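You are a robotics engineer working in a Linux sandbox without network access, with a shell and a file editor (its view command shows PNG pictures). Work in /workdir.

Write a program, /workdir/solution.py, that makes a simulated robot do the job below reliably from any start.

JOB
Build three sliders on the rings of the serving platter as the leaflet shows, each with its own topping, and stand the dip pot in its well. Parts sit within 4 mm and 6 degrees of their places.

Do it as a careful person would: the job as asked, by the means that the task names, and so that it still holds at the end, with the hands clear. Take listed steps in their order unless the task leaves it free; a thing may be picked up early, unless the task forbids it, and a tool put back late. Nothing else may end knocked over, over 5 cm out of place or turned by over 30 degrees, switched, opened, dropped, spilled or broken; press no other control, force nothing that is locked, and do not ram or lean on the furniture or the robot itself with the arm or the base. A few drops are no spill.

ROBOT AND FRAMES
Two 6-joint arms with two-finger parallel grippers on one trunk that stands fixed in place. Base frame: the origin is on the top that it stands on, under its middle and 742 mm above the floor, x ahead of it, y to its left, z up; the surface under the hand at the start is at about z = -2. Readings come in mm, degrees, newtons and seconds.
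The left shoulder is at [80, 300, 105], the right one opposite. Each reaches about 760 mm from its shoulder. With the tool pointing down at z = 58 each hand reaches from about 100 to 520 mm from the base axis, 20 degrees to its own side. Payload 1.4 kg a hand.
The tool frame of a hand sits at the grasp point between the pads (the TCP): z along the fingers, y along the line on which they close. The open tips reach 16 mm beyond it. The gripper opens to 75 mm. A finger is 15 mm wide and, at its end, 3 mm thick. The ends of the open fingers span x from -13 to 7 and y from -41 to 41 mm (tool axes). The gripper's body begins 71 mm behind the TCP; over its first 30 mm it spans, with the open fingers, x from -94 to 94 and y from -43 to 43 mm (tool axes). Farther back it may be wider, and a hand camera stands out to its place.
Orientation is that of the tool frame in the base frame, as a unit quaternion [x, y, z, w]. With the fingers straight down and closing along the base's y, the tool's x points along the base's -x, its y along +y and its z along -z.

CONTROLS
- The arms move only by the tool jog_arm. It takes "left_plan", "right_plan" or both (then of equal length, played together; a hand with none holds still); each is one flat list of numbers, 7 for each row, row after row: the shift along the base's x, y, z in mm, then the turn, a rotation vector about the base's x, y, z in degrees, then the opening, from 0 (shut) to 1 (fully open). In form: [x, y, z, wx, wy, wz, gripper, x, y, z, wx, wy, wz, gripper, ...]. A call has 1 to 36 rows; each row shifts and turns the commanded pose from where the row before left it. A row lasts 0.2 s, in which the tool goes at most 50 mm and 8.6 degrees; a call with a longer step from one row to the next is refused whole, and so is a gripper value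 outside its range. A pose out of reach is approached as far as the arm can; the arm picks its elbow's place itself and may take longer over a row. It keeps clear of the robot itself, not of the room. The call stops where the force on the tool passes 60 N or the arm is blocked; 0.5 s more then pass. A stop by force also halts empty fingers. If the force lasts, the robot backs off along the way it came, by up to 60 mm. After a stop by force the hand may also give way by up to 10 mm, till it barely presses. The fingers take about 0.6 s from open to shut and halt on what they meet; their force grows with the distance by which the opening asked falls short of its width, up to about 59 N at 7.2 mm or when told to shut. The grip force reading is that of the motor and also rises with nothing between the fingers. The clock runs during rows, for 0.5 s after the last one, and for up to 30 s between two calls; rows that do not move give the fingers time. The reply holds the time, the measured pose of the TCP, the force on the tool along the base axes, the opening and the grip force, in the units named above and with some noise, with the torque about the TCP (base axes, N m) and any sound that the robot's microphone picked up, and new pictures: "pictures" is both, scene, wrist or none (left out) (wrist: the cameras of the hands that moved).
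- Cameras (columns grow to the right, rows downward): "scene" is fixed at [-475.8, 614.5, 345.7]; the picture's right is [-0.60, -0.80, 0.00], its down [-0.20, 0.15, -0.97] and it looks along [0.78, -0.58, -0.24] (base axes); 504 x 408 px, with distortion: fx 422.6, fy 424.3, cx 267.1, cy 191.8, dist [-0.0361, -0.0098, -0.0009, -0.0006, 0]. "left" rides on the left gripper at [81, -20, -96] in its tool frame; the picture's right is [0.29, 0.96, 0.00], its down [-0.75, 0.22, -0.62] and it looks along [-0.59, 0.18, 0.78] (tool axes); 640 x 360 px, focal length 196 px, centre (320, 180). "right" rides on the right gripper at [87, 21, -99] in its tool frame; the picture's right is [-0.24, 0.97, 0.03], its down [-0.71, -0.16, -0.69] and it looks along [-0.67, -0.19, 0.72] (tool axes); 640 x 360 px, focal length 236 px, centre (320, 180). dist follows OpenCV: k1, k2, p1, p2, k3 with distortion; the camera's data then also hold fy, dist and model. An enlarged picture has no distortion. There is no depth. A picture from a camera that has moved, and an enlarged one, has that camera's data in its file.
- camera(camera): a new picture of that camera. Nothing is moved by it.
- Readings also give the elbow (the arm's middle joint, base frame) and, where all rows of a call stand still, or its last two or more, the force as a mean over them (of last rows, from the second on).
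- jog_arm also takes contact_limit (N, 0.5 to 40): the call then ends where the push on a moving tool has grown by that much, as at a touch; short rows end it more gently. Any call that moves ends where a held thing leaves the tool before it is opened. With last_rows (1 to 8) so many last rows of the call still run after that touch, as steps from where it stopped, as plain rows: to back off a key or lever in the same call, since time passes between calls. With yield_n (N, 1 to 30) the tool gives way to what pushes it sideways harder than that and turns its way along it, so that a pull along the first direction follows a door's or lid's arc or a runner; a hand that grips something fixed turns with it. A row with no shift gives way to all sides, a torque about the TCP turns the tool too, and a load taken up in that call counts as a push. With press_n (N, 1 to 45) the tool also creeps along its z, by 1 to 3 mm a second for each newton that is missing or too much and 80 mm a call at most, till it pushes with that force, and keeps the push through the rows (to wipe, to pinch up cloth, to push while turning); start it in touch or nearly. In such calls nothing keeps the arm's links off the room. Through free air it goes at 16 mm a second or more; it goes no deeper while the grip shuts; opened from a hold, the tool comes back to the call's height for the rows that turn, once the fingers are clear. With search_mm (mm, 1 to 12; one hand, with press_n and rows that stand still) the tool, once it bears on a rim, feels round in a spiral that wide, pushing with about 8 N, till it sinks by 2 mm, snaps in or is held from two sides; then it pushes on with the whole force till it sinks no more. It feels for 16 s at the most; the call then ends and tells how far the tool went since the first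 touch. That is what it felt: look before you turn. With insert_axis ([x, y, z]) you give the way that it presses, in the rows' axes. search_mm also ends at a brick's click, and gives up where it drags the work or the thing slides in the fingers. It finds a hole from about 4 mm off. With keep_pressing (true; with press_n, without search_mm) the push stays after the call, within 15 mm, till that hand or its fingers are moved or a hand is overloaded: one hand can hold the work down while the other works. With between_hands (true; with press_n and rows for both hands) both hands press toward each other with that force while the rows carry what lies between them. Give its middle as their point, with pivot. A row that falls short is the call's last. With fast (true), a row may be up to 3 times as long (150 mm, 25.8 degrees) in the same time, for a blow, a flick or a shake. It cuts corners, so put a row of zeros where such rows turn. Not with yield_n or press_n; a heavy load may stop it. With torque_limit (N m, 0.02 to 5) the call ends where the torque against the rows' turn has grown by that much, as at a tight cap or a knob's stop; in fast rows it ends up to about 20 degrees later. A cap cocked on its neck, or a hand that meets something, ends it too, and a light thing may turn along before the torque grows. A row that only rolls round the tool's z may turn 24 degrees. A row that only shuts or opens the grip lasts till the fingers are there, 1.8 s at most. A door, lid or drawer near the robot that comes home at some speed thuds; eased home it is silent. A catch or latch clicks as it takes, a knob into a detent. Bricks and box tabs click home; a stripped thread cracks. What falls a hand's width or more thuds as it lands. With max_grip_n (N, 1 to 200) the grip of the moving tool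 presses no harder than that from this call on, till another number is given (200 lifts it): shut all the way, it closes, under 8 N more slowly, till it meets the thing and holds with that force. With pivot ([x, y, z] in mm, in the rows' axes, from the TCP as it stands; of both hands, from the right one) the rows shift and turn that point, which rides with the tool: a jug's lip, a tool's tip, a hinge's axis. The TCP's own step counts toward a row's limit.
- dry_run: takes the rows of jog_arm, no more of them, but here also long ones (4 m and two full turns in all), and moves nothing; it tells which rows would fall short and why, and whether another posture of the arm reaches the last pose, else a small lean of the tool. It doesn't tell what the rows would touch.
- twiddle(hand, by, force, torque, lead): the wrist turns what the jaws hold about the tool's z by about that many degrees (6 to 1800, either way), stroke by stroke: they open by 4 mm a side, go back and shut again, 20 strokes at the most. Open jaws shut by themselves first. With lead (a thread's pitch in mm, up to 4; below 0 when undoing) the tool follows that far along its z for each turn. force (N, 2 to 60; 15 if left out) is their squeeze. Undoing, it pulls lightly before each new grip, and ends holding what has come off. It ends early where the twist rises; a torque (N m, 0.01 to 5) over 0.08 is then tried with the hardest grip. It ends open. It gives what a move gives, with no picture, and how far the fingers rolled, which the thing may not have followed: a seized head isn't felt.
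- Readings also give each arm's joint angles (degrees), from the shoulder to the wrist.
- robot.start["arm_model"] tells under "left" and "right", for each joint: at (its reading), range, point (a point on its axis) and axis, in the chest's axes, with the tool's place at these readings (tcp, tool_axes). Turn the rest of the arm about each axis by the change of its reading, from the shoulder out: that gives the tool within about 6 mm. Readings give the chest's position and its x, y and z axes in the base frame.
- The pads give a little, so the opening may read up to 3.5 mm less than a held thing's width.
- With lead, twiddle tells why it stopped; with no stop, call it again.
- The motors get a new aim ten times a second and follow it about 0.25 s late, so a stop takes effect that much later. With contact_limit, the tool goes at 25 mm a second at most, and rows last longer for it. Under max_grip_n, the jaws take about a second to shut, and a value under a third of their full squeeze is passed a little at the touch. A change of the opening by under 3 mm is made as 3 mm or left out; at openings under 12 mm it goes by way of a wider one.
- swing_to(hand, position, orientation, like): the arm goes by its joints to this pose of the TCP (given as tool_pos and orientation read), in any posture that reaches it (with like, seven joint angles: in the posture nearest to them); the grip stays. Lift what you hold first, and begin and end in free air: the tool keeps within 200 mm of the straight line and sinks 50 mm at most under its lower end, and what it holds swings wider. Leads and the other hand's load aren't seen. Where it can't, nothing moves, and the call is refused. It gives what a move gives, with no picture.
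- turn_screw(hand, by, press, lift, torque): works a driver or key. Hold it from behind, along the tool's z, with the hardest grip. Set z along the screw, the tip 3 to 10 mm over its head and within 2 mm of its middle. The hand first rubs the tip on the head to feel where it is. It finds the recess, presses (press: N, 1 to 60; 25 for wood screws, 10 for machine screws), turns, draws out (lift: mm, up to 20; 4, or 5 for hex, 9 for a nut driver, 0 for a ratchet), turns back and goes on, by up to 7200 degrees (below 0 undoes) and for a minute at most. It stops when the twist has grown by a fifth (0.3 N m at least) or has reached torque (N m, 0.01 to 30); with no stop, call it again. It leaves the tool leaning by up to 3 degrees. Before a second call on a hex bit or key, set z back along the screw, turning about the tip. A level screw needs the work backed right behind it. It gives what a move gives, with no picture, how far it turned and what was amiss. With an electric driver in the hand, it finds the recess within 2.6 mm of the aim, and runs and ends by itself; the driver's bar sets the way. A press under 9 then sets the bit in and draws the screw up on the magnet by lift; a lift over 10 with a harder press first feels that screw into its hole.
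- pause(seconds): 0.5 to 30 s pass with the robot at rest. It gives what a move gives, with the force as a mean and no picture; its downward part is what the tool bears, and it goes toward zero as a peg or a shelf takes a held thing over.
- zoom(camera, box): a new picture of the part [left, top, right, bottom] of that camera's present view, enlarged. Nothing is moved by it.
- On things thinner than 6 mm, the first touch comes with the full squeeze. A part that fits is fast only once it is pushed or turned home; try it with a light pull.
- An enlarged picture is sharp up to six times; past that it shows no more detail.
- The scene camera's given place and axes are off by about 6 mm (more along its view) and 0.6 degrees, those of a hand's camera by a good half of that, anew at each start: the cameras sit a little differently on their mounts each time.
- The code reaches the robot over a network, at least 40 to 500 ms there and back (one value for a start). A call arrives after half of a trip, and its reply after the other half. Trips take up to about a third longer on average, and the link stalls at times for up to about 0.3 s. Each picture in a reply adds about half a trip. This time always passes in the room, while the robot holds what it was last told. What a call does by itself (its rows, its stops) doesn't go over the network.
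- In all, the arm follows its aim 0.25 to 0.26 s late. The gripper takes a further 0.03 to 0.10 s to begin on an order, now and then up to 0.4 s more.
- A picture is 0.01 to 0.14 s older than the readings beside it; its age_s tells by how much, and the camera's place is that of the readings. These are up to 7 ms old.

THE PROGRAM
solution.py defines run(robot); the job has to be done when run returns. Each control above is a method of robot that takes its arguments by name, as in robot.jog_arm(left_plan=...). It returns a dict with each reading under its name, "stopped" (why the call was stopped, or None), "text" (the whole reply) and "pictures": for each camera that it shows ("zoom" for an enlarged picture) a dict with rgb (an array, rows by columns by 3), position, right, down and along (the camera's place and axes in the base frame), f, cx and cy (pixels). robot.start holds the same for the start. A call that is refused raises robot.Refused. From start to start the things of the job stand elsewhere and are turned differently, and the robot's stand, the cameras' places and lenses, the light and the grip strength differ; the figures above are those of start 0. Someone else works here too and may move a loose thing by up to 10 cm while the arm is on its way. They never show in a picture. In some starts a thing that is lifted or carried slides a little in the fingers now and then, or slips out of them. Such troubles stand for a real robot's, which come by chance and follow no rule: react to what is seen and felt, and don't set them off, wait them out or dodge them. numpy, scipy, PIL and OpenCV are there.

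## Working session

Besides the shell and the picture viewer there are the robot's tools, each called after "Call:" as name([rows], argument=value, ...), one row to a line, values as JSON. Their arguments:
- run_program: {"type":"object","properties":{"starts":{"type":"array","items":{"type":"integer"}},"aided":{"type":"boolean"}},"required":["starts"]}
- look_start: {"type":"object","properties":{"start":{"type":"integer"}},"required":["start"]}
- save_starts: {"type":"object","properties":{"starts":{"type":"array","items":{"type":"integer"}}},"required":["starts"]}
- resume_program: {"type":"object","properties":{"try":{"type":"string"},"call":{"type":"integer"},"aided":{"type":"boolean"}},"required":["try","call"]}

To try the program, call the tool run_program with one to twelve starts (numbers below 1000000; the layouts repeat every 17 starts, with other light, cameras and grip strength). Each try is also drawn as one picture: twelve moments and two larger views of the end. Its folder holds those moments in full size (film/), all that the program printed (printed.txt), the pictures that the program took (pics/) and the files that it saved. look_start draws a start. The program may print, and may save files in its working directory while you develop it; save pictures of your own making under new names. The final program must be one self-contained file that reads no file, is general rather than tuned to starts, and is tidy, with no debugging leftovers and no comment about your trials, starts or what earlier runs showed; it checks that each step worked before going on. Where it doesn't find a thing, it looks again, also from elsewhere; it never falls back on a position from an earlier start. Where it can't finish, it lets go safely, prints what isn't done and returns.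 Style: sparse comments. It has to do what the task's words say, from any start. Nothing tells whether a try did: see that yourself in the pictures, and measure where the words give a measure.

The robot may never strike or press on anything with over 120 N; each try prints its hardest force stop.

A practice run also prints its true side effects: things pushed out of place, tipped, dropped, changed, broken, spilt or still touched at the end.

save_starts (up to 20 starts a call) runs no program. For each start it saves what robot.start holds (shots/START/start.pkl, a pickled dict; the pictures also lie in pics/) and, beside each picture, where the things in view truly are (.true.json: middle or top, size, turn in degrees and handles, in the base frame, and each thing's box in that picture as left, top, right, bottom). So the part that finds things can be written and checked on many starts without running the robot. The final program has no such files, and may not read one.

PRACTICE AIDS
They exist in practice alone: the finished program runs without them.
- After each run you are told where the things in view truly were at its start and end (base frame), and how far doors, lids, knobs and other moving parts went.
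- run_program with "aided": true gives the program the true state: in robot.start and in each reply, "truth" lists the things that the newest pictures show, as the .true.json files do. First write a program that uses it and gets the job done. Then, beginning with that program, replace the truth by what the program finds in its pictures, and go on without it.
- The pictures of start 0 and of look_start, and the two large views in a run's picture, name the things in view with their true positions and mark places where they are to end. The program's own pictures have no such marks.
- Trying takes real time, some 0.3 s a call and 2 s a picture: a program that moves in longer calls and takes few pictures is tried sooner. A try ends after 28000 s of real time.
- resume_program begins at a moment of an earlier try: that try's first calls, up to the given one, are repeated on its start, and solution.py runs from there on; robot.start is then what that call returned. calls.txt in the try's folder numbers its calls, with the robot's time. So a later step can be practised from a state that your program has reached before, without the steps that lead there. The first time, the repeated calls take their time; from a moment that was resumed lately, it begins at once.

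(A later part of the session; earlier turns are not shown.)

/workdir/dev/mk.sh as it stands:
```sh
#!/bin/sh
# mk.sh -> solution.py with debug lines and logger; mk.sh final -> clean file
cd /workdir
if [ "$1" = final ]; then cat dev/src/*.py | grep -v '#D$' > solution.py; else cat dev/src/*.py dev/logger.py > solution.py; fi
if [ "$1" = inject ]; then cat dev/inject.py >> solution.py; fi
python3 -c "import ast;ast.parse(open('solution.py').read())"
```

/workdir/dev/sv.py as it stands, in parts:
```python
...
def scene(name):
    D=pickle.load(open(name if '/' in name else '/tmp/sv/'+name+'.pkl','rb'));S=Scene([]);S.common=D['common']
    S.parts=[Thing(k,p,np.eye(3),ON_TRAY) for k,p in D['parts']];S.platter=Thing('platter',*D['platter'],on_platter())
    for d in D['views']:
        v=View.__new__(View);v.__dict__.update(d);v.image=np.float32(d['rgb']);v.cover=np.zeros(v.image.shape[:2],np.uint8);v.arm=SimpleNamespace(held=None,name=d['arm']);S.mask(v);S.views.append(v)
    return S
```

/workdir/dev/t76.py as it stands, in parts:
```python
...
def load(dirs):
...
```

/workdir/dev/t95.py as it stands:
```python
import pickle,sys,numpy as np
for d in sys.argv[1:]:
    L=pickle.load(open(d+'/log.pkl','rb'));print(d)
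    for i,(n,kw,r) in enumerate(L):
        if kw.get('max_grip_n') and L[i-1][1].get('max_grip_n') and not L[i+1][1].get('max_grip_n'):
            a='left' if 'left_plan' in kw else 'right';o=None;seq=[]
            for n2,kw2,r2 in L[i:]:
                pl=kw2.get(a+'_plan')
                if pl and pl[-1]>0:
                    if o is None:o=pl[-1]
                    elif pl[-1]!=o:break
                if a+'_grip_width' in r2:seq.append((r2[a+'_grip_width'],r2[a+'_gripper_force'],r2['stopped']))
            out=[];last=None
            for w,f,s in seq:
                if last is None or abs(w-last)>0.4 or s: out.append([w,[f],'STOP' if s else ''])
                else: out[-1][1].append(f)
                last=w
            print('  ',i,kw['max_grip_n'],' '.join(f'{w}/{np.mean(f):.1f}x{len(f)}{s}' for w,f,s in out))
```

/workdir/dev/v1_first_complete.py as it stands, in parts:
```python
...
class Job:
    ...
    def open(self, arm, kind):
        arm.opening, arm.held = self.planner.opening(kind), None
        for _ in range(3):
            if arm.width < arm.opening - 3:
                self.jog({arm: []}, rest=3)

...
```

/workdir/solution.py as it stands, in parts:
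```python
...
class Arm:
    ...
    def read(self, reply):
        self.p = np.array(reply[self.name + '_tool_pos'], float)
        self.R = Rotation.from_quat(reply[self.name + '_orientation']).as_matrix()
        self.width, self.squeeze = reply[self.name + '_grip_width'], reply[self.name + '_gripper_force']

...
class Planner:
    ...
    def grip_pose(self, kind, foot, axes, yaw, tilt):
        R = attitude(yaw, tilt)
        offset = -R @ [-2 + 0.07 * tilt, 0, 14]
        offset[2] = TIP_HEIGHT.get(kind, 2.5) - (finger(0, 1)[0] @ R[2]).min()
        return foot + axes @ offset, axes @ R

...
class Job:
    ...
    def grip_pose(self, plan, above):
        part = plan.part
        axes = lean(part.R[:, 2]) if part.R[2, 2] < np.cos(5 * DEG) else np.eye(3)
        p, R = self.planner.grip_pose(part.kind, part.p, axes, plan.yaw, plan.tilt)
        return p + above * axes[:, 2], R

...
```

```bash
cd /workdir && awk '/PLAN onion/{f=1} /PLAN (top)/{f=0} f' runs/054_start522/out.txt | cut -c1-150 | head -48; grep -n -B3 "slid" runs/054_start5*/out.txt | cut -c1-200; python3 dev/t95.py runs/053_start516 | head -0
```

```text
PLAN onion [  0.2 -31.3  30. ] right [ 263.9 -394.6   -3.9] tilt 0 turn -20 cost 0.3 None
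      travel [ 262.5 -393.2   80. ] [ 0.8 -2.8  1.6] 60.9
      travel [ 262.5 -393.2   50.6] [-2.6  1.8  1.2] 60.9
   look 131 ['top', 'oni'] absent [] [-0.1 -0.4 -0.1] 0.9968
   inspect 132 onion True [ 0. -0. -0.] [-0.1 -0.3 -0. ]
   inspect 133 onion True [-0.   0.1  0.1] [ 0.1 -0.1  0.1]
      settle [-0.3  1.   4.1]
   inspect 134 onion True [0.  0.1 0. ] [ 0.1 -0.2  0.1]
      settle [ 1.1 -0.2  6.3]
      settle [-0.5  1.3  3.1]
      settle [-1.5  0.7  2.2]
      settle [ 1.2 -0.1  2.3]
      settle [ 1.2 -0.3  2.2]
      settle [ 0.  -0.7  1.9]
   width onion -0.4
   held [-1.9  0.5 18.8] raw [-0.4  0.1 -0.1] along -0.4 [-0.  -0.1 -0. ] 49.0
   held [-2.3  0.5 18.8] raw [ 0.1  0.  -0.1] along 0.0 [ 0.  -0.1  0. ] 49.0
      travel [ 262.9 -394.3   74.2] [ 0.6 -0.   0.7] 49.0
      travel [220.7  91.2  77.2] [-0.5  0.   2.1] 49.0
   look 137 ['pla'] absent [] [-0.1 -0.   0.2] 0.9967
   held [-2.2  0.5 18.8] raw [-0.3 -0.  -0.1] along -0.5 [0. 0. 0.] 49.0
   look 139 ['pla'] absent [] [-0.4 -0.  -0. ] 0.9966
   held [-2.5  0.5 18.8] raw [ 0.1  0.  -0.2] along -0.0 [0.  0.1 0. ] 49.0
      settle [-0.6 -2.2  7.3]
      settle [0.6 0.4 7.2]
      settle [0.8 1.8 3.5]
      settle [0.  1.1 3.6]
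      settle [-1.1 -2.5  0.5]
      settle [-0.4  0.8  3.6]
      settle [-0.2 -0.2  2.9]
      settle [-0.8 -1.4  1.4]
      settle [0.8 0.7 1.9]
   look 141 ['pla'] absent [] [ 0.  -0.2 -0.1] 0.9966
   inspect 142 onion True [ 1.2  1.8 -0. ] [-0.1 -0.3 -0.1]
   drift [-0.2 -0.2  0. ] 2.1
   placed onion (array([-1. , -1.1, -0. ]), array([-0.1, -0. ]))
PLAN onion [  0.2 -31.3  30. ] left [222.2  94.9  40.2] tilt 0 turn 0 cost 0.0 None
      travel [ 207.4 -403.3  145. ] [3.2 0.1 1.5] 61.0
      travel [221.   96.5  94.7] [-1.8  2.1 -0.6] 60.4
   look 144 ['top', 'pla'] absent [] [0.3 0.7 0.2] 0.9965
   inspect 145 onion True [ 0.1  0.1 -0. ] [0.3 0.7 0.1]
   inspect 146 onion True [-0.1 -0.1  0. ] [0.4 0.2 0.1]
      settle [ 0.7 -2.2  6. ]
      settle [-0.2 -0.8  4.2]
   inspect 147 onion True [ 0.1  0.1 -0. ] [-0.5 -0.3 -0.1]
      settle [-1.6 -0.6  6. ]
      settle [-0.7 -0.6  3.7]
      settle [0.1 0.5 1.1]
runs/054_start516/out.txt-80-      travel [341.   -1.8  55.5] [-1.4  3.1  1.3] 48.4
runs/054_start516/out.txt-81-   look 45 ['pin', 'pla'] absent [] [0.2 0.  0.1] 0.9913
runs/054_start516/out.txt-82-   held [-1.1 -0.5 19.8] raw [ 0.7 -0.1  1.9] along 3.0 [ 0.  -0.1  0. ] 48.4
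runs/054_start516/out.txt:83:   slidException ignored on flushing sys.stdout:
BrokenPipeError: [Errno 32] Broken pipe
```

```bash
cd /workdir && grep -n -B12 -A4 "found \|not seen" runs/054_start522/out.txt | cut -c1-150 | head -60; for d in runs/05[123]_*; do echo -n "${d: -3}:$(grep -c slid $d/out.txt)/$(grep -c 'left the tool' $d/out.txt) "; done
```

```text
59-      settle [-1.   1.1  4.5]
60-      settle [-0.6 -0.1  2.3]
61-   look 37 ['top', 'pat', 'pin', 'pla'] absent [] [ 0.1 -0.4 -0.3] 0.9962
62-   inspect 38 bottom bun True [ 0.  -0.6  0.1] [ 0.  -0.5 -0.4]
63-   placed bottom bun (array([-0. ,  0.7,  0. ]), array([ 0.1, -0. ]))
64-PLAN bottom bun [ 98. -32.   0.] left [222.7 305.7  -3.5] tilt 0 turn 20 cost 0.6 None
65-      travel [220.9 304.9  56.6] [0.8 2.2 2.8] 70.4
66-      travel [220.9 304.9  52. ] [-2.3 -0.1  0.5] 70.4
67-   look 39 ['pat', 'pat', 'pat', 'bot', 'pla'] absent ['bottom bun'] [-0.1  0.  -0. ] 0.9959
68-   inspect 40 bottom bun False [-0.  0. -0.] [-0.1  0.  -0. ]
69-      travel [218.3 305.4 135. ] [ 4.7 -1.  -3.2] 70.4
70-   look 41 ['pat', 'pat', 'pat', 'bot', 'pla'] absent [] [ 0.4  0.5 -0.1] 0.9958
71:   found bottom bun [228.1 373.3  -2.5] [0. 0. 1.]
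72-PLAN bottom bun [ 98. -32.   0.] left [228.1 373.3  -2.5] tilt 0 turn 10 cost 0.5 None
73-      travel [226.4 372.2  53. ] [-2.6 -0.7  4.6] 70.4
74-   look 42 ['pat', 'top', 'pat', 'pat'] absent [] [ 0.1 -0.1  0. ] 0.9959
75-   rest [1. 1. 0.] (np.float64(1.0), array([ 0.8,  1.1, -0.9])) (np.float64(1.0), array([ 0.6,  0.9, -0.6]), array([0.6, 0.5]))
--
210-   inspect 108 pineapple True [ 0.  -0.  -0.1] [-0.1 -0.   0.1]
211-      settle [ 0.2 -0.3  6.5]
212-      settle [-1.3 -1.1  1.7]
213-      settle [ 0.4 -0.3  0.5]
214-   width pineapple 0.4
215-   held [-1.9  0.5 17.9] raw [-0.1 -0.1  0.1] along -0.1 [ 0.  -0.1  0. ] 54.6
216-   held [-2.   0.5 17.9] raw [-0.2  0.1  0.1] along -0.2 [-0. -0. -0.] 54.6
217-      travel [ 263.9 -235.1   72.9] [ 1.3 -0.5 -0.2] 54.6
218-      travel [123.7  90.6  75.9] [0.1 1.6 2.6] 54.6
219-   look 111 ['pla'] absent [] [0.3 0.3 0.3] 0.9958
220-   held [-2.1  0.5 17.9] raw [ 0.8  0.1 -0.9] along 0.2 [-0.1 -0.  -0. ] 54.6
221-   look 113 ['pla'] absent [] [ 0.  -0.1  0.1] 0.9958
222:   held part not seen 54.6
223-   held [-1.7  0.5 17.9] raw [0. 0. 0.] along 0.0 [0. 0. 0.] 54.6
224-      settle [-1.  -3.3 10.1]
225-      settle [-0.  -0.   5.2]
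226-      settle [0.7 0.3 1.6]
489:1/1 493:0/0 494:0/0 495:0/2 496:0/0 497:1/0 498:0/0 499:0/0 500:2/0 501:0/0 502:0/1 506:1/0 494:2/1 503:0/1 504:1/0 505:0/0 507:0/0 508:0/0 509:0/1 510:0/0 511:1/1 512:0/0 513:0/0 514:0/0 515:0/0 516:2/1 517:1/0 518:0/0 519:0/0 520:0/0 521:0/0 522:0/1 523:0/1 524:2/1 525:0/0 530:0/0 
```

Call:
run_program(starts=[489,495,502,503,509,511,523,524], aided=true)

```text
start 489: the program ran to its end; ended at 703 s after 671 calls; force stops 0; side effects: none; picture: runs/055_start489/film.png
truly, at the start (base frame, mm): serving platter middle [274.0, 179.0, 0.0], turned 171.0 degrees; bottom bun middle [255.0, -236.0, 3.0], turned -117.0 degrees; fried patty middle [442.0, 510.0, 2.0], turned -97.0 degrees; tomato slice middle [337.0, 532.0, 0.0], turned -7.0 degrees; sesame top bun middle [361.0, -152.0, 9.0], turned -139.0 degrees; bottom bun middle [322.0, 453.0, 3.0], turned 153.0 degrees; fried patty middle [433.0, 430.0, 2.0], turned -47.0 degrees; onion slice middle [244.0, -306.0, 0.0], turned -48.0 degrees; sesame top bun middle [376.0, -232.0, 9.0], turned 114.0 degrees; bottom bun middle [332.0, 355.0, 3.0], turned 67.0 degrees; fried patty middle [423.0, 350.0, 2.0], turned 3.0 degrees; pineapple slice middle [266.0, -147.0, 0.0], turned 2.0 degrees; sesame top bun middle [503.0, 346.0, 9.0], turned 105.0 degrees; dip pot middle [355.0, -303.0, 13.0], turned 34.0 degrees; cream tray middle [341.0, -238.0, -3.0], turned -98.0 degrees; white tray middle [419.0, 432.0, -3.0], turned -97.0 degrees
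truly, at the end (base frame, mm): serving platter middle [274.0, 179.0, 0.0], turned 171.0 degrees; bottom bun middle [279.0, 210.0, 17.0], turned -110.0 degrees; fried patty middle [375.0, 194.0, 31.0], turned 176.0 degrees; tomato slice middle [374.0, 194.0, 43.0], turned -95.0 degrees; sesame top bun middle [376.0, 194.0, 62.0], turned -93.0 degrees; bottom bun middle [183.0, 224.0, 17.0], turned 125.0 degrees; fried patty middle [280.0, 210.0, 32.0], turned -72.0 degrees; onion slice middle [281.0, 211.0, 44.0], turned 50.0 degrees; sesame top bun middle [280.0, 211.0, 62.0], turned 165.0 degrees; bottom bun middle [375.0, 194.0, 17.0], turned 28.0 degrees; fried patty middle [183.0, 224.0, 32.0], turned -4.0 degrees; pineapple slice middle [184.0, 224.0, 44.0], turned 68.0 degrees; sesame top bun middle [183.0, 224.0, 63.0], turned 99.0 degrees; dip pot middle [221.0, 141.0, 21.0], turned 84.0 degrees; cream tray middle [341.0, -238.0, -3.0], turned -98.0 degrees; white tray middle [419.0, 432.0, -3.0], turned -97.0 degrees
The platter is complete.

start 495: the program ran to its end; ended at 513 s after 501 calls; force stops 0; side effects: none; picture: runs/055_start495/film.png
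truly, at the start (base frame, mm): serving platter middle [297.0, -193.0, 3.0], turned -155.0 degrees; bottom bun middle [278.0, 200.0, 6.0], turned 159.0 degrees; fried patty middle [358.0, 218.0, 5.0], turned -88.0 degrees; tomato slice middle [272.0, 129.0, 3.0], turned 36.0 degrees; sesame top bun middle [357.0, -422.0, 11.0], turned 26.0 degrees; bottom bun middle [249.0, -494.0, 6.0], turned 180.0 degrees; fried patty middle [361.0, 134.0, 5.0], turned -38.0 degrees; onion slice middle [278.0, -582.0, 3.0], turned -38.0 degrees; sesame top bun middle [372.0, -520.0, 11.0], turned 52.0 degrees; bottom bun middle [245.0, 46.0, 6.0], turned -113.0 degrees; fried patty middle [363.0, 51.0, 5.0], turned 12.0 degrees; pineapple slice middle [273.0, -415.0, 3.0], turned 12.0 degrees; sesame top bun middle [450.0, 56.0, 11.0], turned 112.0 degrees; dip pot middle [357.0, -586.0, 15.0], turned 94.0 degrees; napkin middle [335.0, 400.0, 19.0], its own corners [[370.0, 447.0, -6.0], [211.0, 411.0, 2.0], [369.0, 332.0, 30.0], [459.0, 361.0, -4.0]], 21% lying open; cream tray middle [365.0, -496.0, 0.0], turned -88.0 degrees
truly, at the end (base frame, mm): serving platter middle [297.0, -193.0, 3.0], turned -155.0 degrees; bottom bun middle [283.0, -164.0, 19.0], turned 130.0 degrees; fried patty middle [371.0, -124.0, 34.0], turned -178.0 degrees; tomato slice middle [371.0, -125.0, 45.0], turned 3.0 degrees; sesame top bun middle [198.0, -206.0, 65.0], turned 50.0 degrees; bottom bun middle [371.0, -124.0, 19.0], turned -126.0 degrees; fried patty middle [283.0, -165.0, 34.0], turned -74.0 degrees; onion slice middle [282.0, -166.0, 45.0], turned 44.0 degrees; sesame top bun middle [283.0, -166.0, 64.0], turned 118.0 degrees; bottom bun middle [200.0, -206.0, 19.0], turned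 -141.0 degrees; fried patty middle [199.0, -206.0, 34.0], turned -23.0 degrees; pineapple slice middle [198.0, -206.0, 46.0], turned 64.0 degrees; sesame top bun middle [370.0, -126.0, 64.0], turned 90.0 degrees; dip pot middle [274.0, -254.0, 23.0], turned 160.0 degrees; napkin middle [335.0, 400.0, 19.0], its own corners [[370.0, 447.0, -6.0], [211.0, 411.0, 2.0], [369.0, 332.0, 30.0], [459.0, 361.0, -4.0]], 21% lying open; cream tray middle [365.0, -496.0, 0.0], turned -88.0 degrees
The platter is complete.

start 502: the program ran to its end; ended at 577 s after 452 calls; force stops 0; side effects: none; picture: runs/055_start502/film.png
truly, at the start (base frame, mm): serving platter middle [312.0, -80.0, 1.0], turned -157.0 degrees; bottom bun middle [297.0, -393.0, 4.0], turned 36.0 degrees; fried patty middle [358.0, 329.0, 3.0], turned -87.0 degrees; tomato slice middle [241.0, 327.0, 1.0], turned 137.0 degrees; sesame top bun middle [384.0, -320.0, 10.0], turned -126.0 degrees; bottom bun middle [252.0, 244.0, 4.0], turned -12.0 degrees; fried patty middle [363.0, 247.0, 3.0], turned -37.0 degrees; onion slice middle [295.0, -475.0, 1.0], turned -41.0 degrees; sesame top bun middle [458.0, 211.0, 10.0], turned 150.0 degrees; bottom bun middle [271.0, 170.0, 4.0], turned -32.0 degrees; fried patty middle [368.0, 165.0, 3.0], turned 13.0 degrees; pineapple slice middle [298.0, -311.0, 1.0], turned 9.0 degrees; sesame top bun middle [399.0, -462.0, 10.0], turned 16.0 degrees; dip pot middle [410.0, -392.0, 14.0], turned 3.0 degrees; white tray middle [348.0, 246.0, -2.0], turned -87.0 degrees; cream tray middle [385.0, -395.0, -2.0], turned -91.0 degrees
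truly, at the end (base frame, mm): serving platter middle [312.0, -80.0, 1.0], turned -157.0 degrees; bottom bun middle [388.0, -13.0, 18.0], turned 116.0 degrees; fried patty middle [299.0, -51.0, 33.0], turned -156.0 degrees; tomato slice middle [388.0, -12.0, 45.0], turned 44.0 degrees; sesame top bun middle [210.0, -89.0, 65.0], turned -66.0 degrees; bottom bun middle [299.0, -51.0, 18.0], turned -53.0 degrees; fried patty middle [208.0, -89.0, 33.0], turned -97.0 degrees; sesame top bun middle [297.0, -50.0, 64.0], turned 96.0 degrees; bottom bun middle [208.0, -87.0, 18.0], turned -69.0 degrees; fried patty middle [388.0, -13.0, 33.0], turned 3.0 degrees; pineapple slice middle [210.0, -89.0, 45.0], turned 98.0 degrees; sesame top bun middle [388.0, -13.0, 64.0], turned 63.0 degrees; dip pot middle [285.0, -139.0, 22.0], turned 95.0 degrees; napkin middle [331.0, 508.0, 17.0], its own corners [[365.0, 556.0, -7.0], [207.0, 517.0, 0.0], [367.0, 440.0, 28.0], [455.0, 471.0, -6.0]], 21% lying open; cream tray middle [385.0, -395.0, -2.0], turned -91.0 degrees; white tray middle [348.0, 246.0, -2.0], turned -87.0 degrees
The platter is complete.

start 503: the program ran to its end; ended at 619 s after 468 calls; force stops 0; side effects: none; picture: runs/055_start503/film.png
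truly, at the start (base frame, mm): serving platter middle [286.0, -49.0, 2.0], turned -19.0 degrees; bottom bun middle [281.0, 330.0, 5.0], turned -122.0 degrees; fried patty middle [366.0, 334.0, 4.0], turned -92.0 degrees; tomato slice middle [237.0, -369.0, 2.0], turned 149.0 degrees; sesame top bun middle [432.0, 209.0, 11.0], turned 111.0 degrees; bottom bun middle [270.0, 258.0, 5.0], turned 98.0 degrees; fried patty middle [362.0, 252.0, 4.0], turned -42.0 degrees; onion slice middle [229.0, -455.0, 2.0], turned -42.0 degrees; sesame top bun middle [353.0, -370.0, 11.0], turned -89.0 degrees; bottom bun middle [261.0, 179.0, 5.0], turned -81.0 degrees; fried patty middle [359.0, 170.0, 4.0], turned 8.0 degrees; pineapple slice middle [236.0, -291.0, 2.0], turned 8.0 degrees; sesame top bun middle [333.0, -475.0, 11.0], turned 55.0 degrees; dip pot middle [339.0, -296.0, 16.0], turned -48.0 degrees; white tray middle [348.0, 252.0, -2.0], turned -92.0 degrees; cream tray middle [320.0, -377.0, -2.0], turned -92.0 degrees
truly, at the end (base frame, mm): serving platter middle [286.0, -49.0, 2.0], turned -19.0 degrees; bottom bun middle [276.0, -81.0, 20.0], turned 139.0 degrees; sesame top bun middle [276.0, -82.0, 69.0], turned 49.0 degrees; fried patty middle [375.0, -115.0, 36.0], turned -87.0 degrees; onion slice middle [275.0, -80.0, 49.0], turned 47.0 degrees; sesame top bun middle [177.0, -49.0, 69.0], turned -9.0 degrees; bottom bun middle [374.0, -115.0, 20.0], turned -118.0 degrees; fried patty middle [274.0, -81.0, 36.0], turned -80.0 degrees; pineapple slice middle [374.0, -115.0, 49.0], turned 77.0 degrees; sesame top bun middle [373.0, -116.0, 70.0], turned 63.0 degrees; dip pot middle [350.0, -20.0, 24.0], turned -45.0 degrees; cream tray middle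 [320.0, -377.0, -2.0], turned -92.0 degrees; napkin middle [351.0, 513.0, 18.0], its own corners [[390.0, 557.0, -7.0], [228.0, 536.0, 1.0], [379.0, 442.0, 28.0], [471.0, 463.0, -5.0]], 21% lying open; white tray middle [348.0, 252.0, -2.0], turned -92.0 degrees
The platter is complete.

start 509: the program ran to its end; ended at 544 s after 420 calls; force stops 0; side effects: none; picture: runs/055_start509/film.png
truly, at the start (base frame, mm): serving platter middle [307.0, 63.0, 3.0], turned 9.0 degrees; bottom bun middle [185.0, 473.0, 5.0], turned -85.0 degrees; fried patty middle [304.0, 469.0, 4.0], turned -85.0 degrees; tomato slice middle [251.0, -232.0, 2.0], turned -63.0 degrees; sesame top bun middle [345.0, -149.0, 11.0], turned -88.0 degrees; bottom bun middle [193.0, 391.0, 5.0], turned 131.0 degrees; fried patty middle [311.0, 391.0, 4.0], turned -35.0 degrees; onion slice middle [255.0, -310.0, 2.0], turned -37.0 degrees; sesame top bun middle [396.0, 359.0, 11.0], turned 31.0 degrees; bottom bun middle [228.0, 315.0, 5.0], turned -125.0 degrees; fried patty middle [317.0, 313.0, 4.0], turned 15.0 degrees; pineapple slice middle [247.0, -154.0, 3.0], turned 13.0 degrees; sesame top bun middle [373.0, -296.0, 11.0], turned 31.0 degrees; dip pot middle [327.0, -216.0, 15.0], turned 17.0 degrees; cream tray middle [335.0, -228.0, -1.0], turned -87.0 degrees; white tray middle [297.0, 390.0, -1.0], turned -85.0 degrees
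truly, at the end (base frame, mm): serving platter middle [307.0, 63.0, 3.0], turned 9.0 degrees; fried patty middle [313.0, 32.0, 35.0], turned 160.0 degrees; sesame top bun middle [411.0, 48.0, 67.0], turned -91.0 degrees; bottom bun middle [313.0, 30.0, 20.0], turned 16.0 degrees; fried patty middle [215.0, 14.0, 35.0], turned -109.0 degrees; sesame top bun middle [312.0, 32.0, 66.0], turned -29.0 degrees; bottom bun middle [412.0, 47.0, 20.0], turned 142.0 degrees; fried patty middle [411.0, 47.0, 35.0], turned -86.0 degrees; pineapple slice middle [411.0, 48.0, 47.0], turned 45.0 degrees; sesame top bun middle [214.0, 15.0, 66.0], turned 97.0 degrees; dip pot middle [349.0, 117.0, 24.0], turned 45.0 degrees; white tray middle [297.0, 390.0, -1.0], turned -85.0 degrees; cream tray middle [335.0, -228.0, -1.0], turned -87.0 degrees; napkin middle [291.0, 661.0, 19.0], its own corners [[326.0, 709.0, -6.0], [167.0, 671.0, 2.0], [327.0, 593.0, 29.0], [415.0, 624.0, -4.0]], 21% lying open
The platter is complete.

start 511: the program ran to its end; ended at 588 s after 426 calls; force stops 0; side effects: none; picture: runs/055_start511/film.png
truly, at the start (base frame, mm): serving platter middle [251.0, 17.0, 2.0], turned -44.0 degrees; bottom bun middle [255.0, 424.0, 5.0], turned 77.0 degrees; fried patty middle [345.0, 416.0, 4.0], turned -91.0 degrees; tomato slice middle [233.0, 242.0, 2.0], turned -155.0 degrees; sesame top bun middle [419.0, 279.0, 11.0], turned 18.0 degrees; bottom bun middle [253.0, 317.0, 5.0], turned 155.0 degrees; fried patty middle [344.0, 337.0, 4.0], turned -41.0 degrees; onion slice middle [254.0, -417.0, 2.0], turned -42.0 degrees; sesame top bun middle [337.0, -340.0, 11.0], turned 169.0 degrees; bottom bun middle [237.0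, -343.0, 5.0], turned -175.0 degrees; fried patty middle [342.0, 259.0, 4.0], turned 9.0 degrees; pineapple slice middle [260.0, -259.0, 2.0], turned 8.0 degrees; sesame top bun middle [338.0, -428.0, 11.0], turned -91.0 degrees; dip pot middle [372.0, -265.0, 15.0], turned 100.0 degrees; cream tray middle [341.0, -341.0, -2.0], turned -92.0 degrees; white tray middle [330.0, 338.0, -2.0], turned -91.0 degrees
truly, at the end (base frame, mm): serving platter middle [251.0, 17.0, 2.0], turned -44.0 degrees; bottom bun middle [159.0, 62.0, 19.0], turned -53.0 degrees; fried patty middle [228.0, -4.0, 34.0], turned 155.0 degrees; sesame top bun middle [228.0, -7.0, 66.0], turned -44.0 degrees; bottom bun middle [228.0, -5.0, 19.0], turned 90.0 degrees; fried patty middle [298.0, -76.0, 34.0], turned -145.0 degrees; onion slice middle [228.0, -6.0, 47.0], turned 61.0 degrees; sesame top bun middle [157.0, 63.0, 66.0], turned -108.0 degrees; bottom bun middle [299.0, -76.0, 19.0], turned -97.0 degrees; fried patty middle [158.0, 62.0, 34.0], turned -91.0 degrees; pineapple slice middle [300.0, -75.0, 47.0], turned -10.0 degrees; sesame top bun middle [298.0, -75.0, 67.0], turned 29.0 degrees; dip pot middle [317.0, 15.0, 23.0], turned 145.0 degrees; white tray middle [330.0, 337.0, -2.0], turned -91.0 degrees; cream tray middle [341.0, -341.0, -2.0], turned -92.0 degrees; napkin middle [328.0, 598.0, 18.0], its own corners [[366.0, 643.0, -7.0], [204.0, 618.0, 1.0], [357.0, 528.0, 29.0], [448.0, 551.0, -5.0]], 21% lying open
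The platter is complete.

start 523: the program ran to its end; ended at 650 s after 619 calls; force stops 0; side effects: none; picture: runs/055_start523/film.png
truly, at the start (base frame, mm): serving platter middle [274.0, 179.0, 0.0], turned 171.0 degrees; bottom bun middle [255.0, -236.0, 3.0], turned -117.0 degrees; fried patty middle [442.0, 510.0, 2.0], turned -97.0 degrees; tomato slice middle [337.0, 532.0, 0.0], turned -7.0 degrees; sesame top bun middle [361.0, -152.0, 9.0], turned -139.0 degrees; bottom bun middle [322.0, 453.0, 3.0], turned 153.0 degrees; fried patty middle [433.0, 430.0, 2.0], turned -47.0 degrees; onion slice middle [244.0, -306.0, 0.0], turned -48.0 degrees; sesame top bun middle [376.0, -232.0, 9.0], turned 114.0 degrees; bottom bun middle [332.0, 355.0, 3.0], turned 67.0 degrees; fried patty middle [423.0, 350.0, 2.0], turned 3.0 degrees; pineapple slice middle [266.0, -147.0, 0.0], turned 2.0 degrees; sesame top bun middle [503.0, 346.0, 9.0], turned 105.0 degrees; dip pot middle [355.0, -303.0, 13.0], turned 34.0 degrees; cream tray middle [341.0, -238.0, -3.0], turned -98.0 degrees; white tray middle [419.0, 432.0, -3.0], turned -97.0 degrees
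truly, at the end (base frame, mm): serving platter middle [274.0, 179.0, 0.0], turned 171.0 degrees; bottom bun middle [278.0, 211.0, 17.0], turned -109.0 degrees; fried patty middle [375.0, 194.0, 31.0], turned 176.0 degrees; tomato slice middle [374.0, 195.0, 43.0], turned -95.0 degrees; sesame top bun middle [375.0, 195.0, 62.0], turned -93.0 degrees; bottom bun middle [184.0, 224.0, 17.0], turned 119.0 degrees; fried patty middle [280.0, 210.0, 32.0], turned -68.0 degrees; onion slice middle [279.0, 211.0, 44.0], turned 51.0 degrees; sesame top bun middle [279.0, 210.0, 62.0], turned -171.0 degrees; bottom bun middle [375.0, 195.0, 17.0], turned 38.0 degrees; fried patty middle [185.0, 224.0, 32.0], turned -14.0 degrees; pineapple slice middle [185.0, 224.0, 44.0], turned 71.0 degrees; sesame top bun middle [185.0, 225.0, 63.0], turned 99.0 degrees; dip pot middle [218.0, 142.0, 21.0], turned 83.0 degrees; cream tray middle [341.0, -238.0, -3.0], turned -98.0 degrees; white tray middle [419.0, 432.0, -3.0], turned -97.0 degrees
The platter is complete.

start 524: the program ran to its end; ended at 444 s after 413 calls; force stops 0; side effects: none; picture: runs/055_start524/film.png
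truly, at the start (base frame, mm): serving platter middle [344.0, 14.0, 3.0], turned -171.0 degrees; bottom bun middle [297.0, 397.0, 5.0], turned 73.0 degrees; fried patty middle [406.0, 374.0, 4.0], turned -97.0 degrees; tomato slice middle [283.0, -370.0, 2.0], turned 17.0 degrees; sesame top bun middle [388.0, -308.0, 12.0], turned 75.0 degrees; bottom bun middle [300.0, 312.0, 5.0], turned 49.0 degrees; fried patty middle [397.0, 295.0, 4.0], turned -47.0 degrees; onion slice middle [263.0, -457.0, 2.0], turned -46.0 degrees; sesame top bun middle [385.0, -391.0, 12.0], turned -54.0 degrees; bottom bun middle [286.0, 236.0, 5.0], turned -118.0 degrees; fried patty middle [387.0, 215.0, 4.0], turned 3.0 degrees; pineapple slice middle [279.0, -298.0, 3.0], turned 4.0 degrees; sesame top bun middle [379.0, -469.0, 12.0], turned 109.0 degrees; dip pot middle [471.0, 210.0, 16.0], turned 148.0 degrees; white tray middle [382.0, 297.0, -1.0], turned -97.0 degrees; cream tray middle [356.0, -386.0, -1.0], turned -96.0 degrees
truly, at the end (base frame, mm): serving platter middle [344.0, 14.0, 3.0], turned -171.0 degrees; bottom bun middle [338.0, 46.0, 20.0], turned -31.0 degrees; fried patty middle [439.0, 60.0, 36.0], turned -150.0 degrees; tomato slice middle [439.0, 62.0, 48.0], turned 100.0 degrees; sesame top bun middle [340.0, 48.0, 68.0], turned -171.0 degrees; bottom bun middle [439.0, 60.0, 20.0], turned 10.0 degrees; onion slice middle [340.0, 46.0, 49.0], turned 46.0 degrees; sesame top bun middle [238.0, 31.0, 69.0], turned 46.0 degrees; bottom bun middle [239.0, 29.0, 20.0], turned -158.0 degrees; fried patty middle [339.0, 46.0, 36.0], turned 16.0 degrees; sesame top bun middle [441.0, 65.0, 68.0], turned -148.0 degrees; dip pot middle [299.0, -40.0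, 25.0], turned 101.0 degrees; cream tray middle [356.0, -386.0, -1.0], turned -96.0 degrees; white tray middle [382.0, 297.0, -1.0], turned -97.0 degrees; napkin middle [404.0, 548.0, 19.0], its own corners [[445.0, 591.0, -6.0], [282.0, 576.0, 1.0], [429.0, 477.0, 29.0], [521.0, 494.0, -4.0]], 21% lying open
The platter is complete.
```

```bash
cd /workdir && python3 dev/ev.py runs/055_*; for d in runs/05[45]_*; do echo -n "${d: -3}:$(grep -c slid $d/out.txt)/$(grep -c 'left the tool' $d/out.txt) "; done; echo; grep "!!" runs/055_*/out.txt | cut -c1-140; python3 dev/t95.py runs/055_* | awk 'NF>3||/runs/'
```

```text
055_start489 | The platter is complete. | plans 23 stock 1 moved 0 found 0 shift 0 !! 4 notseen 0 t 703.2
      bot 1.1 fri 1.1 tom 1.4 ses 1.7 | bot 0.3 fri 1.1 oni 2.2 ses 1.3 | bot 1.5 fri 1.5 pin 1.7 ses 1.5 | dip 2.5
055_start495 | The platter is complete. | plans 17 stock 1 moved 1 found 1 shift 0 !! 1 notseen 0 t 513.2
      bot 1.2 fri 1.2 tom 1.0 ses 1.3 | bot 1.2 fri 0.9 oni 2.2 ses 1.4 | bot 2.5 fri 1.6 pin 1.0 ses 1.0 | dip 2.1
055_start502 | The platter is complete. | plans 15 stock 1 moved 1 found 0 shift 0 !! 0 notseen 0 t 576.4
      bot 1.5 fri 1.5 tom 1.5 ses 1.5 | bot 0.6 fri 0.6 oni 1.6 ses 2.6 | bot 2.4 fri 1.6 pin 0.4 ses 0.4 | dip 1.4
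055_start503 | The platter is complete. | plans 16 stock 1 moved 0 found 2 shift 0 !! 3 notseen 0 t 619.3
      bot 1.8 fri 1.0 tom 1.2 ses 2.0 | bot 1.1 fri 0.9 oni 1.3 ses 1.3 | bot 0.4 fri 1.3 pin 0.4 ses 1.0 | dip 1.2
055_start509 | The platter is complete. | plans 13 stock 1 moved 0 found 0 shift 0 !! 0 notseen 0 t 543.4
      bot 0.7 fri 1.7 tom 0.7 ses 0.7 | bot 1.4 fri 1.3 oni 0.9 ses 0.9 | bot 2.2 fri 1.3 pin 1.9 ses 1.9 | dip 1.4
055_start511 | The platter is complete. | plans 14 stock 1 moved 0 found 1 shift 0 !! 1 notseen 0 t 587.7
      bot 2.4 fri 1.5 tom 1.5 ses 0.3 | bot 1.5 fri 2.4 oni 0.6 ses 0.7 | bot 1.1 fri 2.1 pin 0.6 ses 2.2 | dip 1.6
055_start523 | The platter is complete. | plans 22 stock 1 moved 0 found 0 shift 0 !! 3 notseen 0 t 649.6
      bot 0.2 fri 1.1 tom 0.8 ses 0.2 | bot 1.2 fri 1.1 oni 0.7 ses 0.3 | bot 1.7 fri 2.4 pin 2.4 ses 1.9 | dip 1.3
055_start524 | The platter is complete. | plans 13 stock 1 moved 0 found 0 shift 0 !! 0 notseen 0 t 443.7
      bot 3.1 fri 3.1 tom 1.2 ses 2.4 | bot 1.2 fri 1.0 oni 1.6 ses 1.6 | bot 2.3 fri 0.2 pin 0.2 ses 0.2 | dip 1.9
516:1/0 522:0/0 489:1/1 495:0/1 502:0/0 503:0/2 509:0/0 511:2/1 523:1/0 524:0/0 
runs/055_start489/out.txt:   !! doubt bottom bun [190.1 226.3  11.8]
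runs/055_start489/out.txt:   !! doubt patty [189.4 226.2  27.6]
runs/055_start489/out.txt:   !! doubt bottom bun [186.1 226.4  11.7]
runs/055_start489/out.txt:   !! stopped in row 1 (left hand): the held thing left the tool; the commanded pose is now the measured one []
runs/055_start495/out.txt:   !! stopped in row 15 (left hand): the held thing left the tool; the commanded pose is now the measured one []
runs/055_start503/out.txt:   !! stopped in row 3 (left hand): the held thing left the tool; the commanded pose is now the measured one []
runs/055_start503/out.txt:   !! stopped in row 19 (right hand): the held thing left the tool; the commanded pose is now the measured one []
runs/055_start503/out.txt:   !! doubt pineapple [ 369.5 -116.9   48.5]
runs/055_start511/out.txt:   !! stopped in row 16 (left hand): the held thing left the tool; the commanded pose is now the measured one []
runs/055_start523/out.txt:   !! doubt bottom bun [189.4 224.3  11. ]
runs/055_start523/out.txt:   !! doubt patty [189.4 224.8  26.8]
runs/055_start523/out.txt:   !! doubt bottom bun [188.  226.5  11. ]
runs/055_start489
   218 3.0 54.7/5.3x1 54.1/2.2x6
   551 1.5 52.5/2.2x2 51.8/3.6x13
   647 1.5 53.1/2.1x10 48.6/3.9x3STOP
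runs/055_start495
   255 3.0 53.4/3.0x3 49.0/0.1x2STOP
runs/055_start502
runs/055_start503
   191 3.0 59.5/6.7x2 55.5/0.1x2STOP
   422 1.5 55.5/1.1x1 56.1/5.6x1 55.5/1.8x1 50.2/0.1x2STOP
runs/055_start509
runs/055_start511
   151 3.0 56.0/2.5x3 51.4/0.1x2STOP
runs/055_start523
   100 1.5 49.2/2.6x1 50.9/5.9x6
runs/055_start524
   35 9.0 52.9/11.9x3 52.4/8.8x7
   361 1.5 51.9/2.7x2 52.4/2.5x7
```

Call:
save_starts(starts=[10007,54321,123456,300001,654321,777777,888888,999999])

```text
shots/10007: start.pkl, pics/000_scene.true.json, pics/000_right.true.json, pics/000_left.true.json
shots/54321: start.pkl, pics/000_scene.true.json, pics/000_right.true.json, pics/000_left.true.json
shots/123456: start.pkl, pics/000_scene.true.json, pics/000_right.true.json, pics/000_left.true.json
shots/300001: start.pkl, pics/000_scene.true.json, pics/000_right.true.json, pics/000_left.true.json
shots/654321: start.pkl, pics/000_scene.true.json, pics/000_right.true.json, pics/000_left.true.json
shots/777777: start.pkl, pics/000_scene.true.json, pics/000_right.true.json, pics/000_left.true.json
shots/888888: start.pkl, pics/000_scene.true.json, pics/000_right.true.json, pics/000_left.true.json
shots/999999: start.pkl, pics/000_scene.true.json, pics/000_right.true.json, pics/000_left.true.json
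```

```bash
cd /workdir && ls shots/999999 shots/999999/pics && python3 - <<'E'
import json,cv2,numpy as np,glob
ims=[]
for s in [10007, 54321, 123456, 300001, 654321, 777777, 888888, 999999]:
    f=glob.glob(f'shots/{s}/pics/*scene.png')[0]
    T=json.load(open(f.replace('.png','.true.json')))
    T=T if isinstance(T,list) else T.get('things',T)
    t=[x for x in T if 'leaflet' in x['name']]
    im=cv2.imread(f)
    if t:
        b=[v for k,v in t[0].items() if 'box' in k][0];l,tp,r,bt=map(int,b)
        im=im[max(tp-3,0):bt+3,max(l-3,0):r+3]
    ims.append(cv2.resize(im,(400,330),interpolation=cv2.INTER_CUBIC))
cv2.imwrite('dev/m1.png',np.vstack([np.hstack(ims[:4]),np.hstack(ims[4:])]))
E
```

```text
shots/999999:
pics
start.pkl

shots/999999/pics:
000_left.json
000_left.png
000_left.true.json
000_right.json
000_right.png
000_right.true.json
000_scene.json
000_scene.png
000_scene.true.json
```

View /workdir/dev/m1.png

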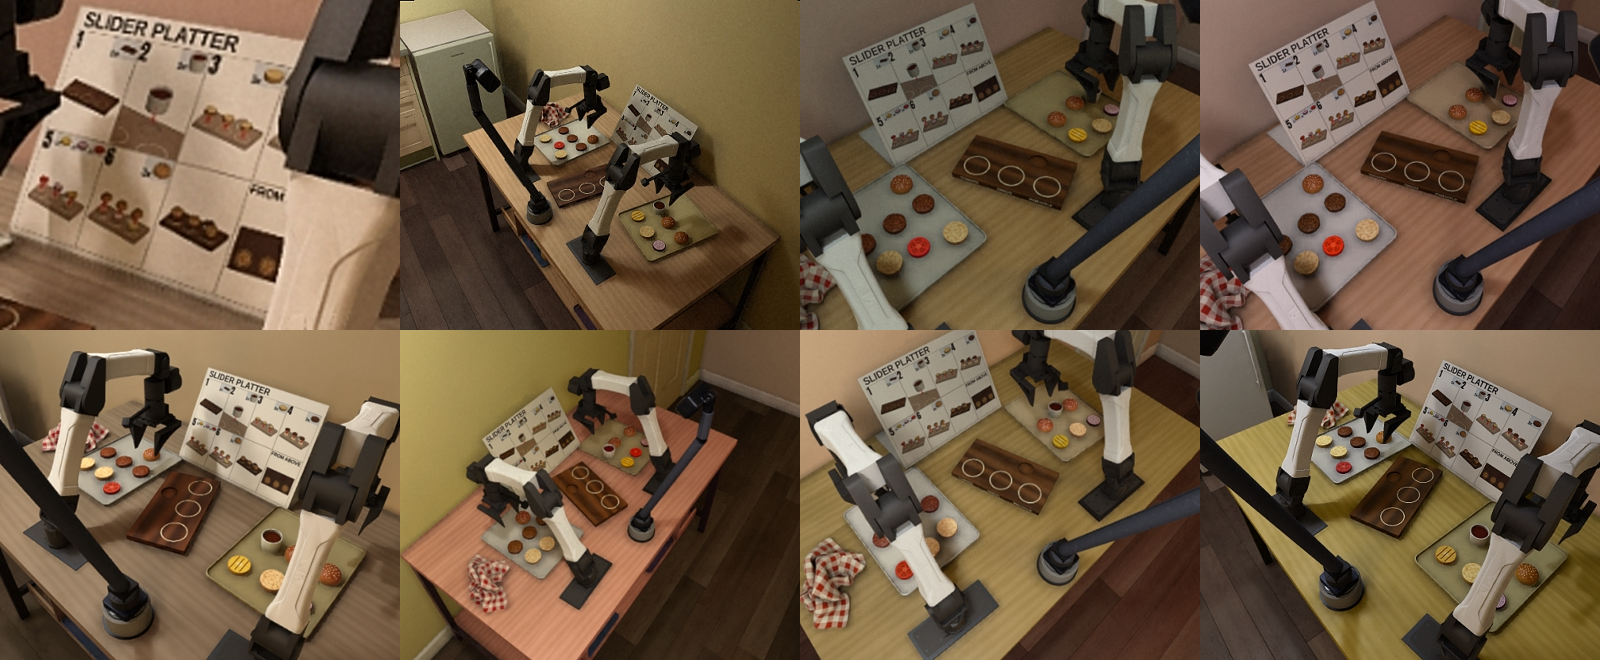

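```bash
cd /workdir && python3 - <<'E'
import json,cv2,numpy as np,glob
ims=[]
for s,(x,y) in {123456:(95,125),300001:(85,128),654321:(198,108),888888:(105,108),999999:(243,100)}.items():
    im=cv2.imread(f'shots/{s}/pics/000_scene.png');h,w=im.shape[:2]
    x,y=int(x*w/400),int(y*h/330);r=int(w/400*24)
    ims.append(cv2.resize(im[y-r:y+r,x-r:x+r],(320,320),interpolation=cv2.INTER_LANCZOS4));print(w,h)
cv2.imwrite('dev/m1.png',np.hstack([cv2.convertScaleAbs(i,alpha=230/np.percentile(i,95)) for i in ims]))
E
```

```text
504 408
504 408
504 408
504 408
504 408
```

View /workdir/dev/m1.png

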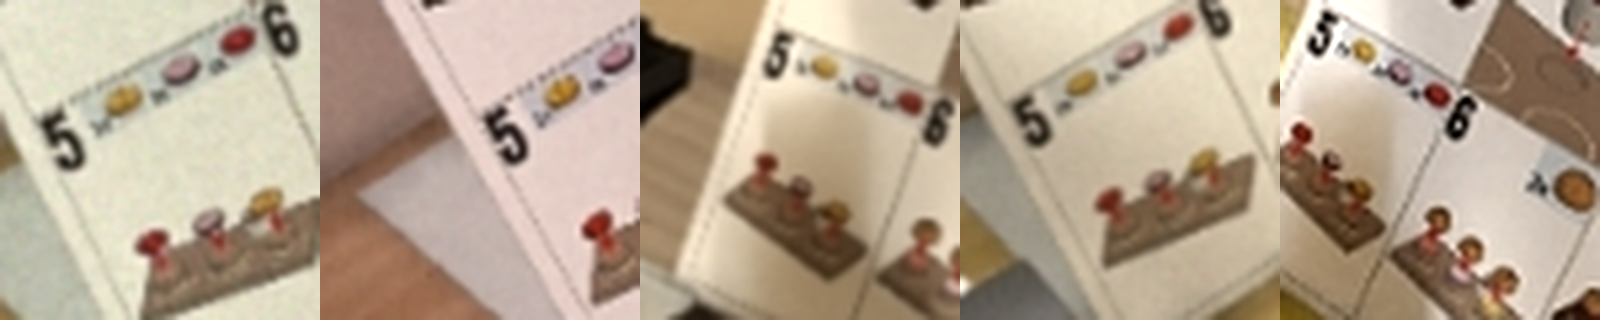

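```bash
cd /workdir && sh dev/mk.sh final && cp solution.py dev/final_v3.py && wc -l solution.py && awk 'length>120' solution.py; grep -n "print\|open(\|truth\|#D\|pickle" solution.py; python3 -m pyflakes solution.py 2>&1 | head; python3 - <<'E'
import ast,re,collections
s=open('solution.py').read();t=ast.parse(s)
words=collections.Counter(re.findall(r'[A-Za-z_]\w*',s))
for n in ast.walk(t):
    if isinstance(n,(ast.FunctionDef,ast.ClassDef)) and words[n.name]<2:print('unused def',n.name)
    if isinstance(n,ast.FunctionDef):
        st={x.id for x in ast.walk(n) if isinstance(x,ast.Name) and isinstance(x.ctx,ast.Store)}|{a.arg for a in n.args.args}
        ld={x.id for x in ast.walk(n) if isinstance(x,ast.Name) and isinstance(x.ctx,ast.Load)}
        if st-ld-{'_'}:print('unused local',n.name,st-ld-{'_'})
st={x.attr for x in ast.walk(t) if isinstance(x,ast.Attribute) and isinstance(x.ctx,ast.Store)};ld={x.attr for x in ast.walk(t) if isinstance(x,ast.Attribute) and isinstance(x.ctx,ast.Load)}
print('attrs',st-ld)
for n in t.body:
    if isinstance(n,ast.Assign):
        for x in ast.walk(n):
            if isinstance(x,ast.Name) and isinstance(x.ctx,ast.Store) and words[x.id]<2:print('unused',x.id)
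    if isinstance(n,(ast.Import,ast.ImportFrom)):
        for a in n.names:
            if words[a.asname or a.name]<2:print('unused import',a.name)
E
grep -n "#" solution.py | cut -c1-150
```

```text
1635 solution.py
886:        """How far points are outside the platter's footprint."""
964:        """For each thing, how far the points are outside its footprint, and the height of its top."""
1629:        print('The platter is complete.')
1631:        print(f'Stopped: {reason}. Not in place:', ', '.join(KIT[step] for step in job.undone()))
1635:        print(f'The hands are not clear: {reason}.')
python3.13: No module named pyflakes
unused def run
unused local grip_pose {'self'}
attrs set()
21:# Shapes in mm at nominal size, as (radius, height) from the foot up.
32:# A part that lies upside down after a fall counts as a kind of its own, unless its two faces are alike.
40:# The height at which a thing shows its roundest outline.
47:# Mean and spread of each kind's appearance().
61:# The platter's frame lies in the middle of its top.
66:# The leaflet: the pot first, then these layers, each listed from the ring farthest from the well.
73:# Sections of a finger in the tool frame: z, least x, greatest x, thickness.
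250:    # Shadows change brightness alone, so food is outlined mostly by its change of hue.
404:    # Expected errors: joint zeros, joint gains, sag with reach, base shift and turn, tool shift and turn.
488:        # The stretched arm sinks as it draws in.
523:    # Table height, tray floor, common size; then for each kind its own size and the bias of its edges in pixels.
931:# Leans of the fingers in degrees, and what each costs.
977:        # The leaflet leans back from somewhere behind the work.
1096:        # Close to the base the camera needs room to pass.
1103:# Stations of a hand: degrees outward, reach and height.
1120:    # Moving
1127:            # Fingers that have lost their part need this long to show it.
1195:    # Looking
1302:    # Handling
1322:        # Fingers that are told to shut close further whenever the part slides, and may crush it.
1329:            # The tips may rest on top of the part and would drag it as they open.
1360:            # The distance from the camera is too uncertain to count in full.
1404:            # A part that the closing fingers push aside drags what it lies on.
1448:        # Two full grips at once would dent the thin bun. The giver's lower finger bears the part till it is gripped.
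1487:            # The farther the arm is stretched, the more it overshoots on its way down.
1518:    # The job
1575:            # A layer that has been shifted may have taken the one below along.
1608:        # The arms agree on where things are only once both have seen the platter.
```

```bash
cd /workdir && python3 - <<'E'
import sys; sys.path.insert(0,'/workdir/dev'); from ed import sub
sub('e',"    def grip_pose(self, kind, foot, axes, yaw, tilt):","    @staticmethod\n    def grip_pose(kind, foot, axes, yaw, tilt):")
E
sh dev/mk.sh final && cp solution.py dev/final_v3.py && cat dev/inject.py && sh dev/mk.sh inject
```

```text
# ---- development: overturn parts on purpose (INJECT) ----
_rng, _serve, _todo = np.random.default_rng(), Job.serve, {'dip pot', 'bottom bun', 'top bun'}
def _flip(self, part):
    scene, kind = self.scene, part.kind
    giver = self.arms[int(part.p[1] < scene.platter.p[1])]; taker = self.arms[giver is self.arms[0]]
    for tilt in TILTS:
        cost, yaw = self.planner.approach(giver, part, part.p, np.eye(3), tilt, 60)
        if cost < 15: break
    new = Thing('overturned ' + kind, part.p, part.R, None); SQUEEZE[new.kind] = SQUEEZE[kind]
    for _ in range(500):
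        p = np.array([_rng.uniform(150, 480), _rng.uniform(-450, 450), 0])
        rim = [(abs((p - m) @ R) - h)[:2].max() for m, R, h in scene.trays()]
        if abs(scene.outside(p)) < 32 or min(np.abs(rim)) < 34 or not self.planner.free(scene.local(p)) or apart(scene.local(p), WELL) < 50: continue
        if min(rim) > 0 and abs(p[1]) > 230: continue
        p[2] = scene.level(on_platter() if scene.outside(p) < 0 else ON_TRAY if min(rim) < 0 else ON_TABLE)
        if self.planner.approach(taker, new, p, np.eye(3), 0, 90)[0] < 8: break
    plan = SimpleNamespace(part=part, arm=giver, tilt=tilt, yaw=yaw, stop=scene.local(p), then=SimpleNamespace(arm=taker, tilt=0, part=new))
    print('PLAN INJECT flip', kind, tilt, p, scene.local(p))
    if not (self.hover(plan) and self.pick(plan)): return
    if not self.hand_over(plan): return
    self.put(plan.then, scene.local(p))
    scene.parts = [q for q in scene.parts if q.kind not in OVERTURNED]
    print('PLAN INJECT done')
def _serve2(self, step):
    if KIT[step] in _todo and _rng.random() < (1 if step == 0 else .7):
        _todo.remove(KIT[step])
        _flip(self, [p for p in self.scene.parts if p.kind == KIT[step] and p not in self.served][0])
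    return _serve(self, step)
Job.serve = _serve2
```

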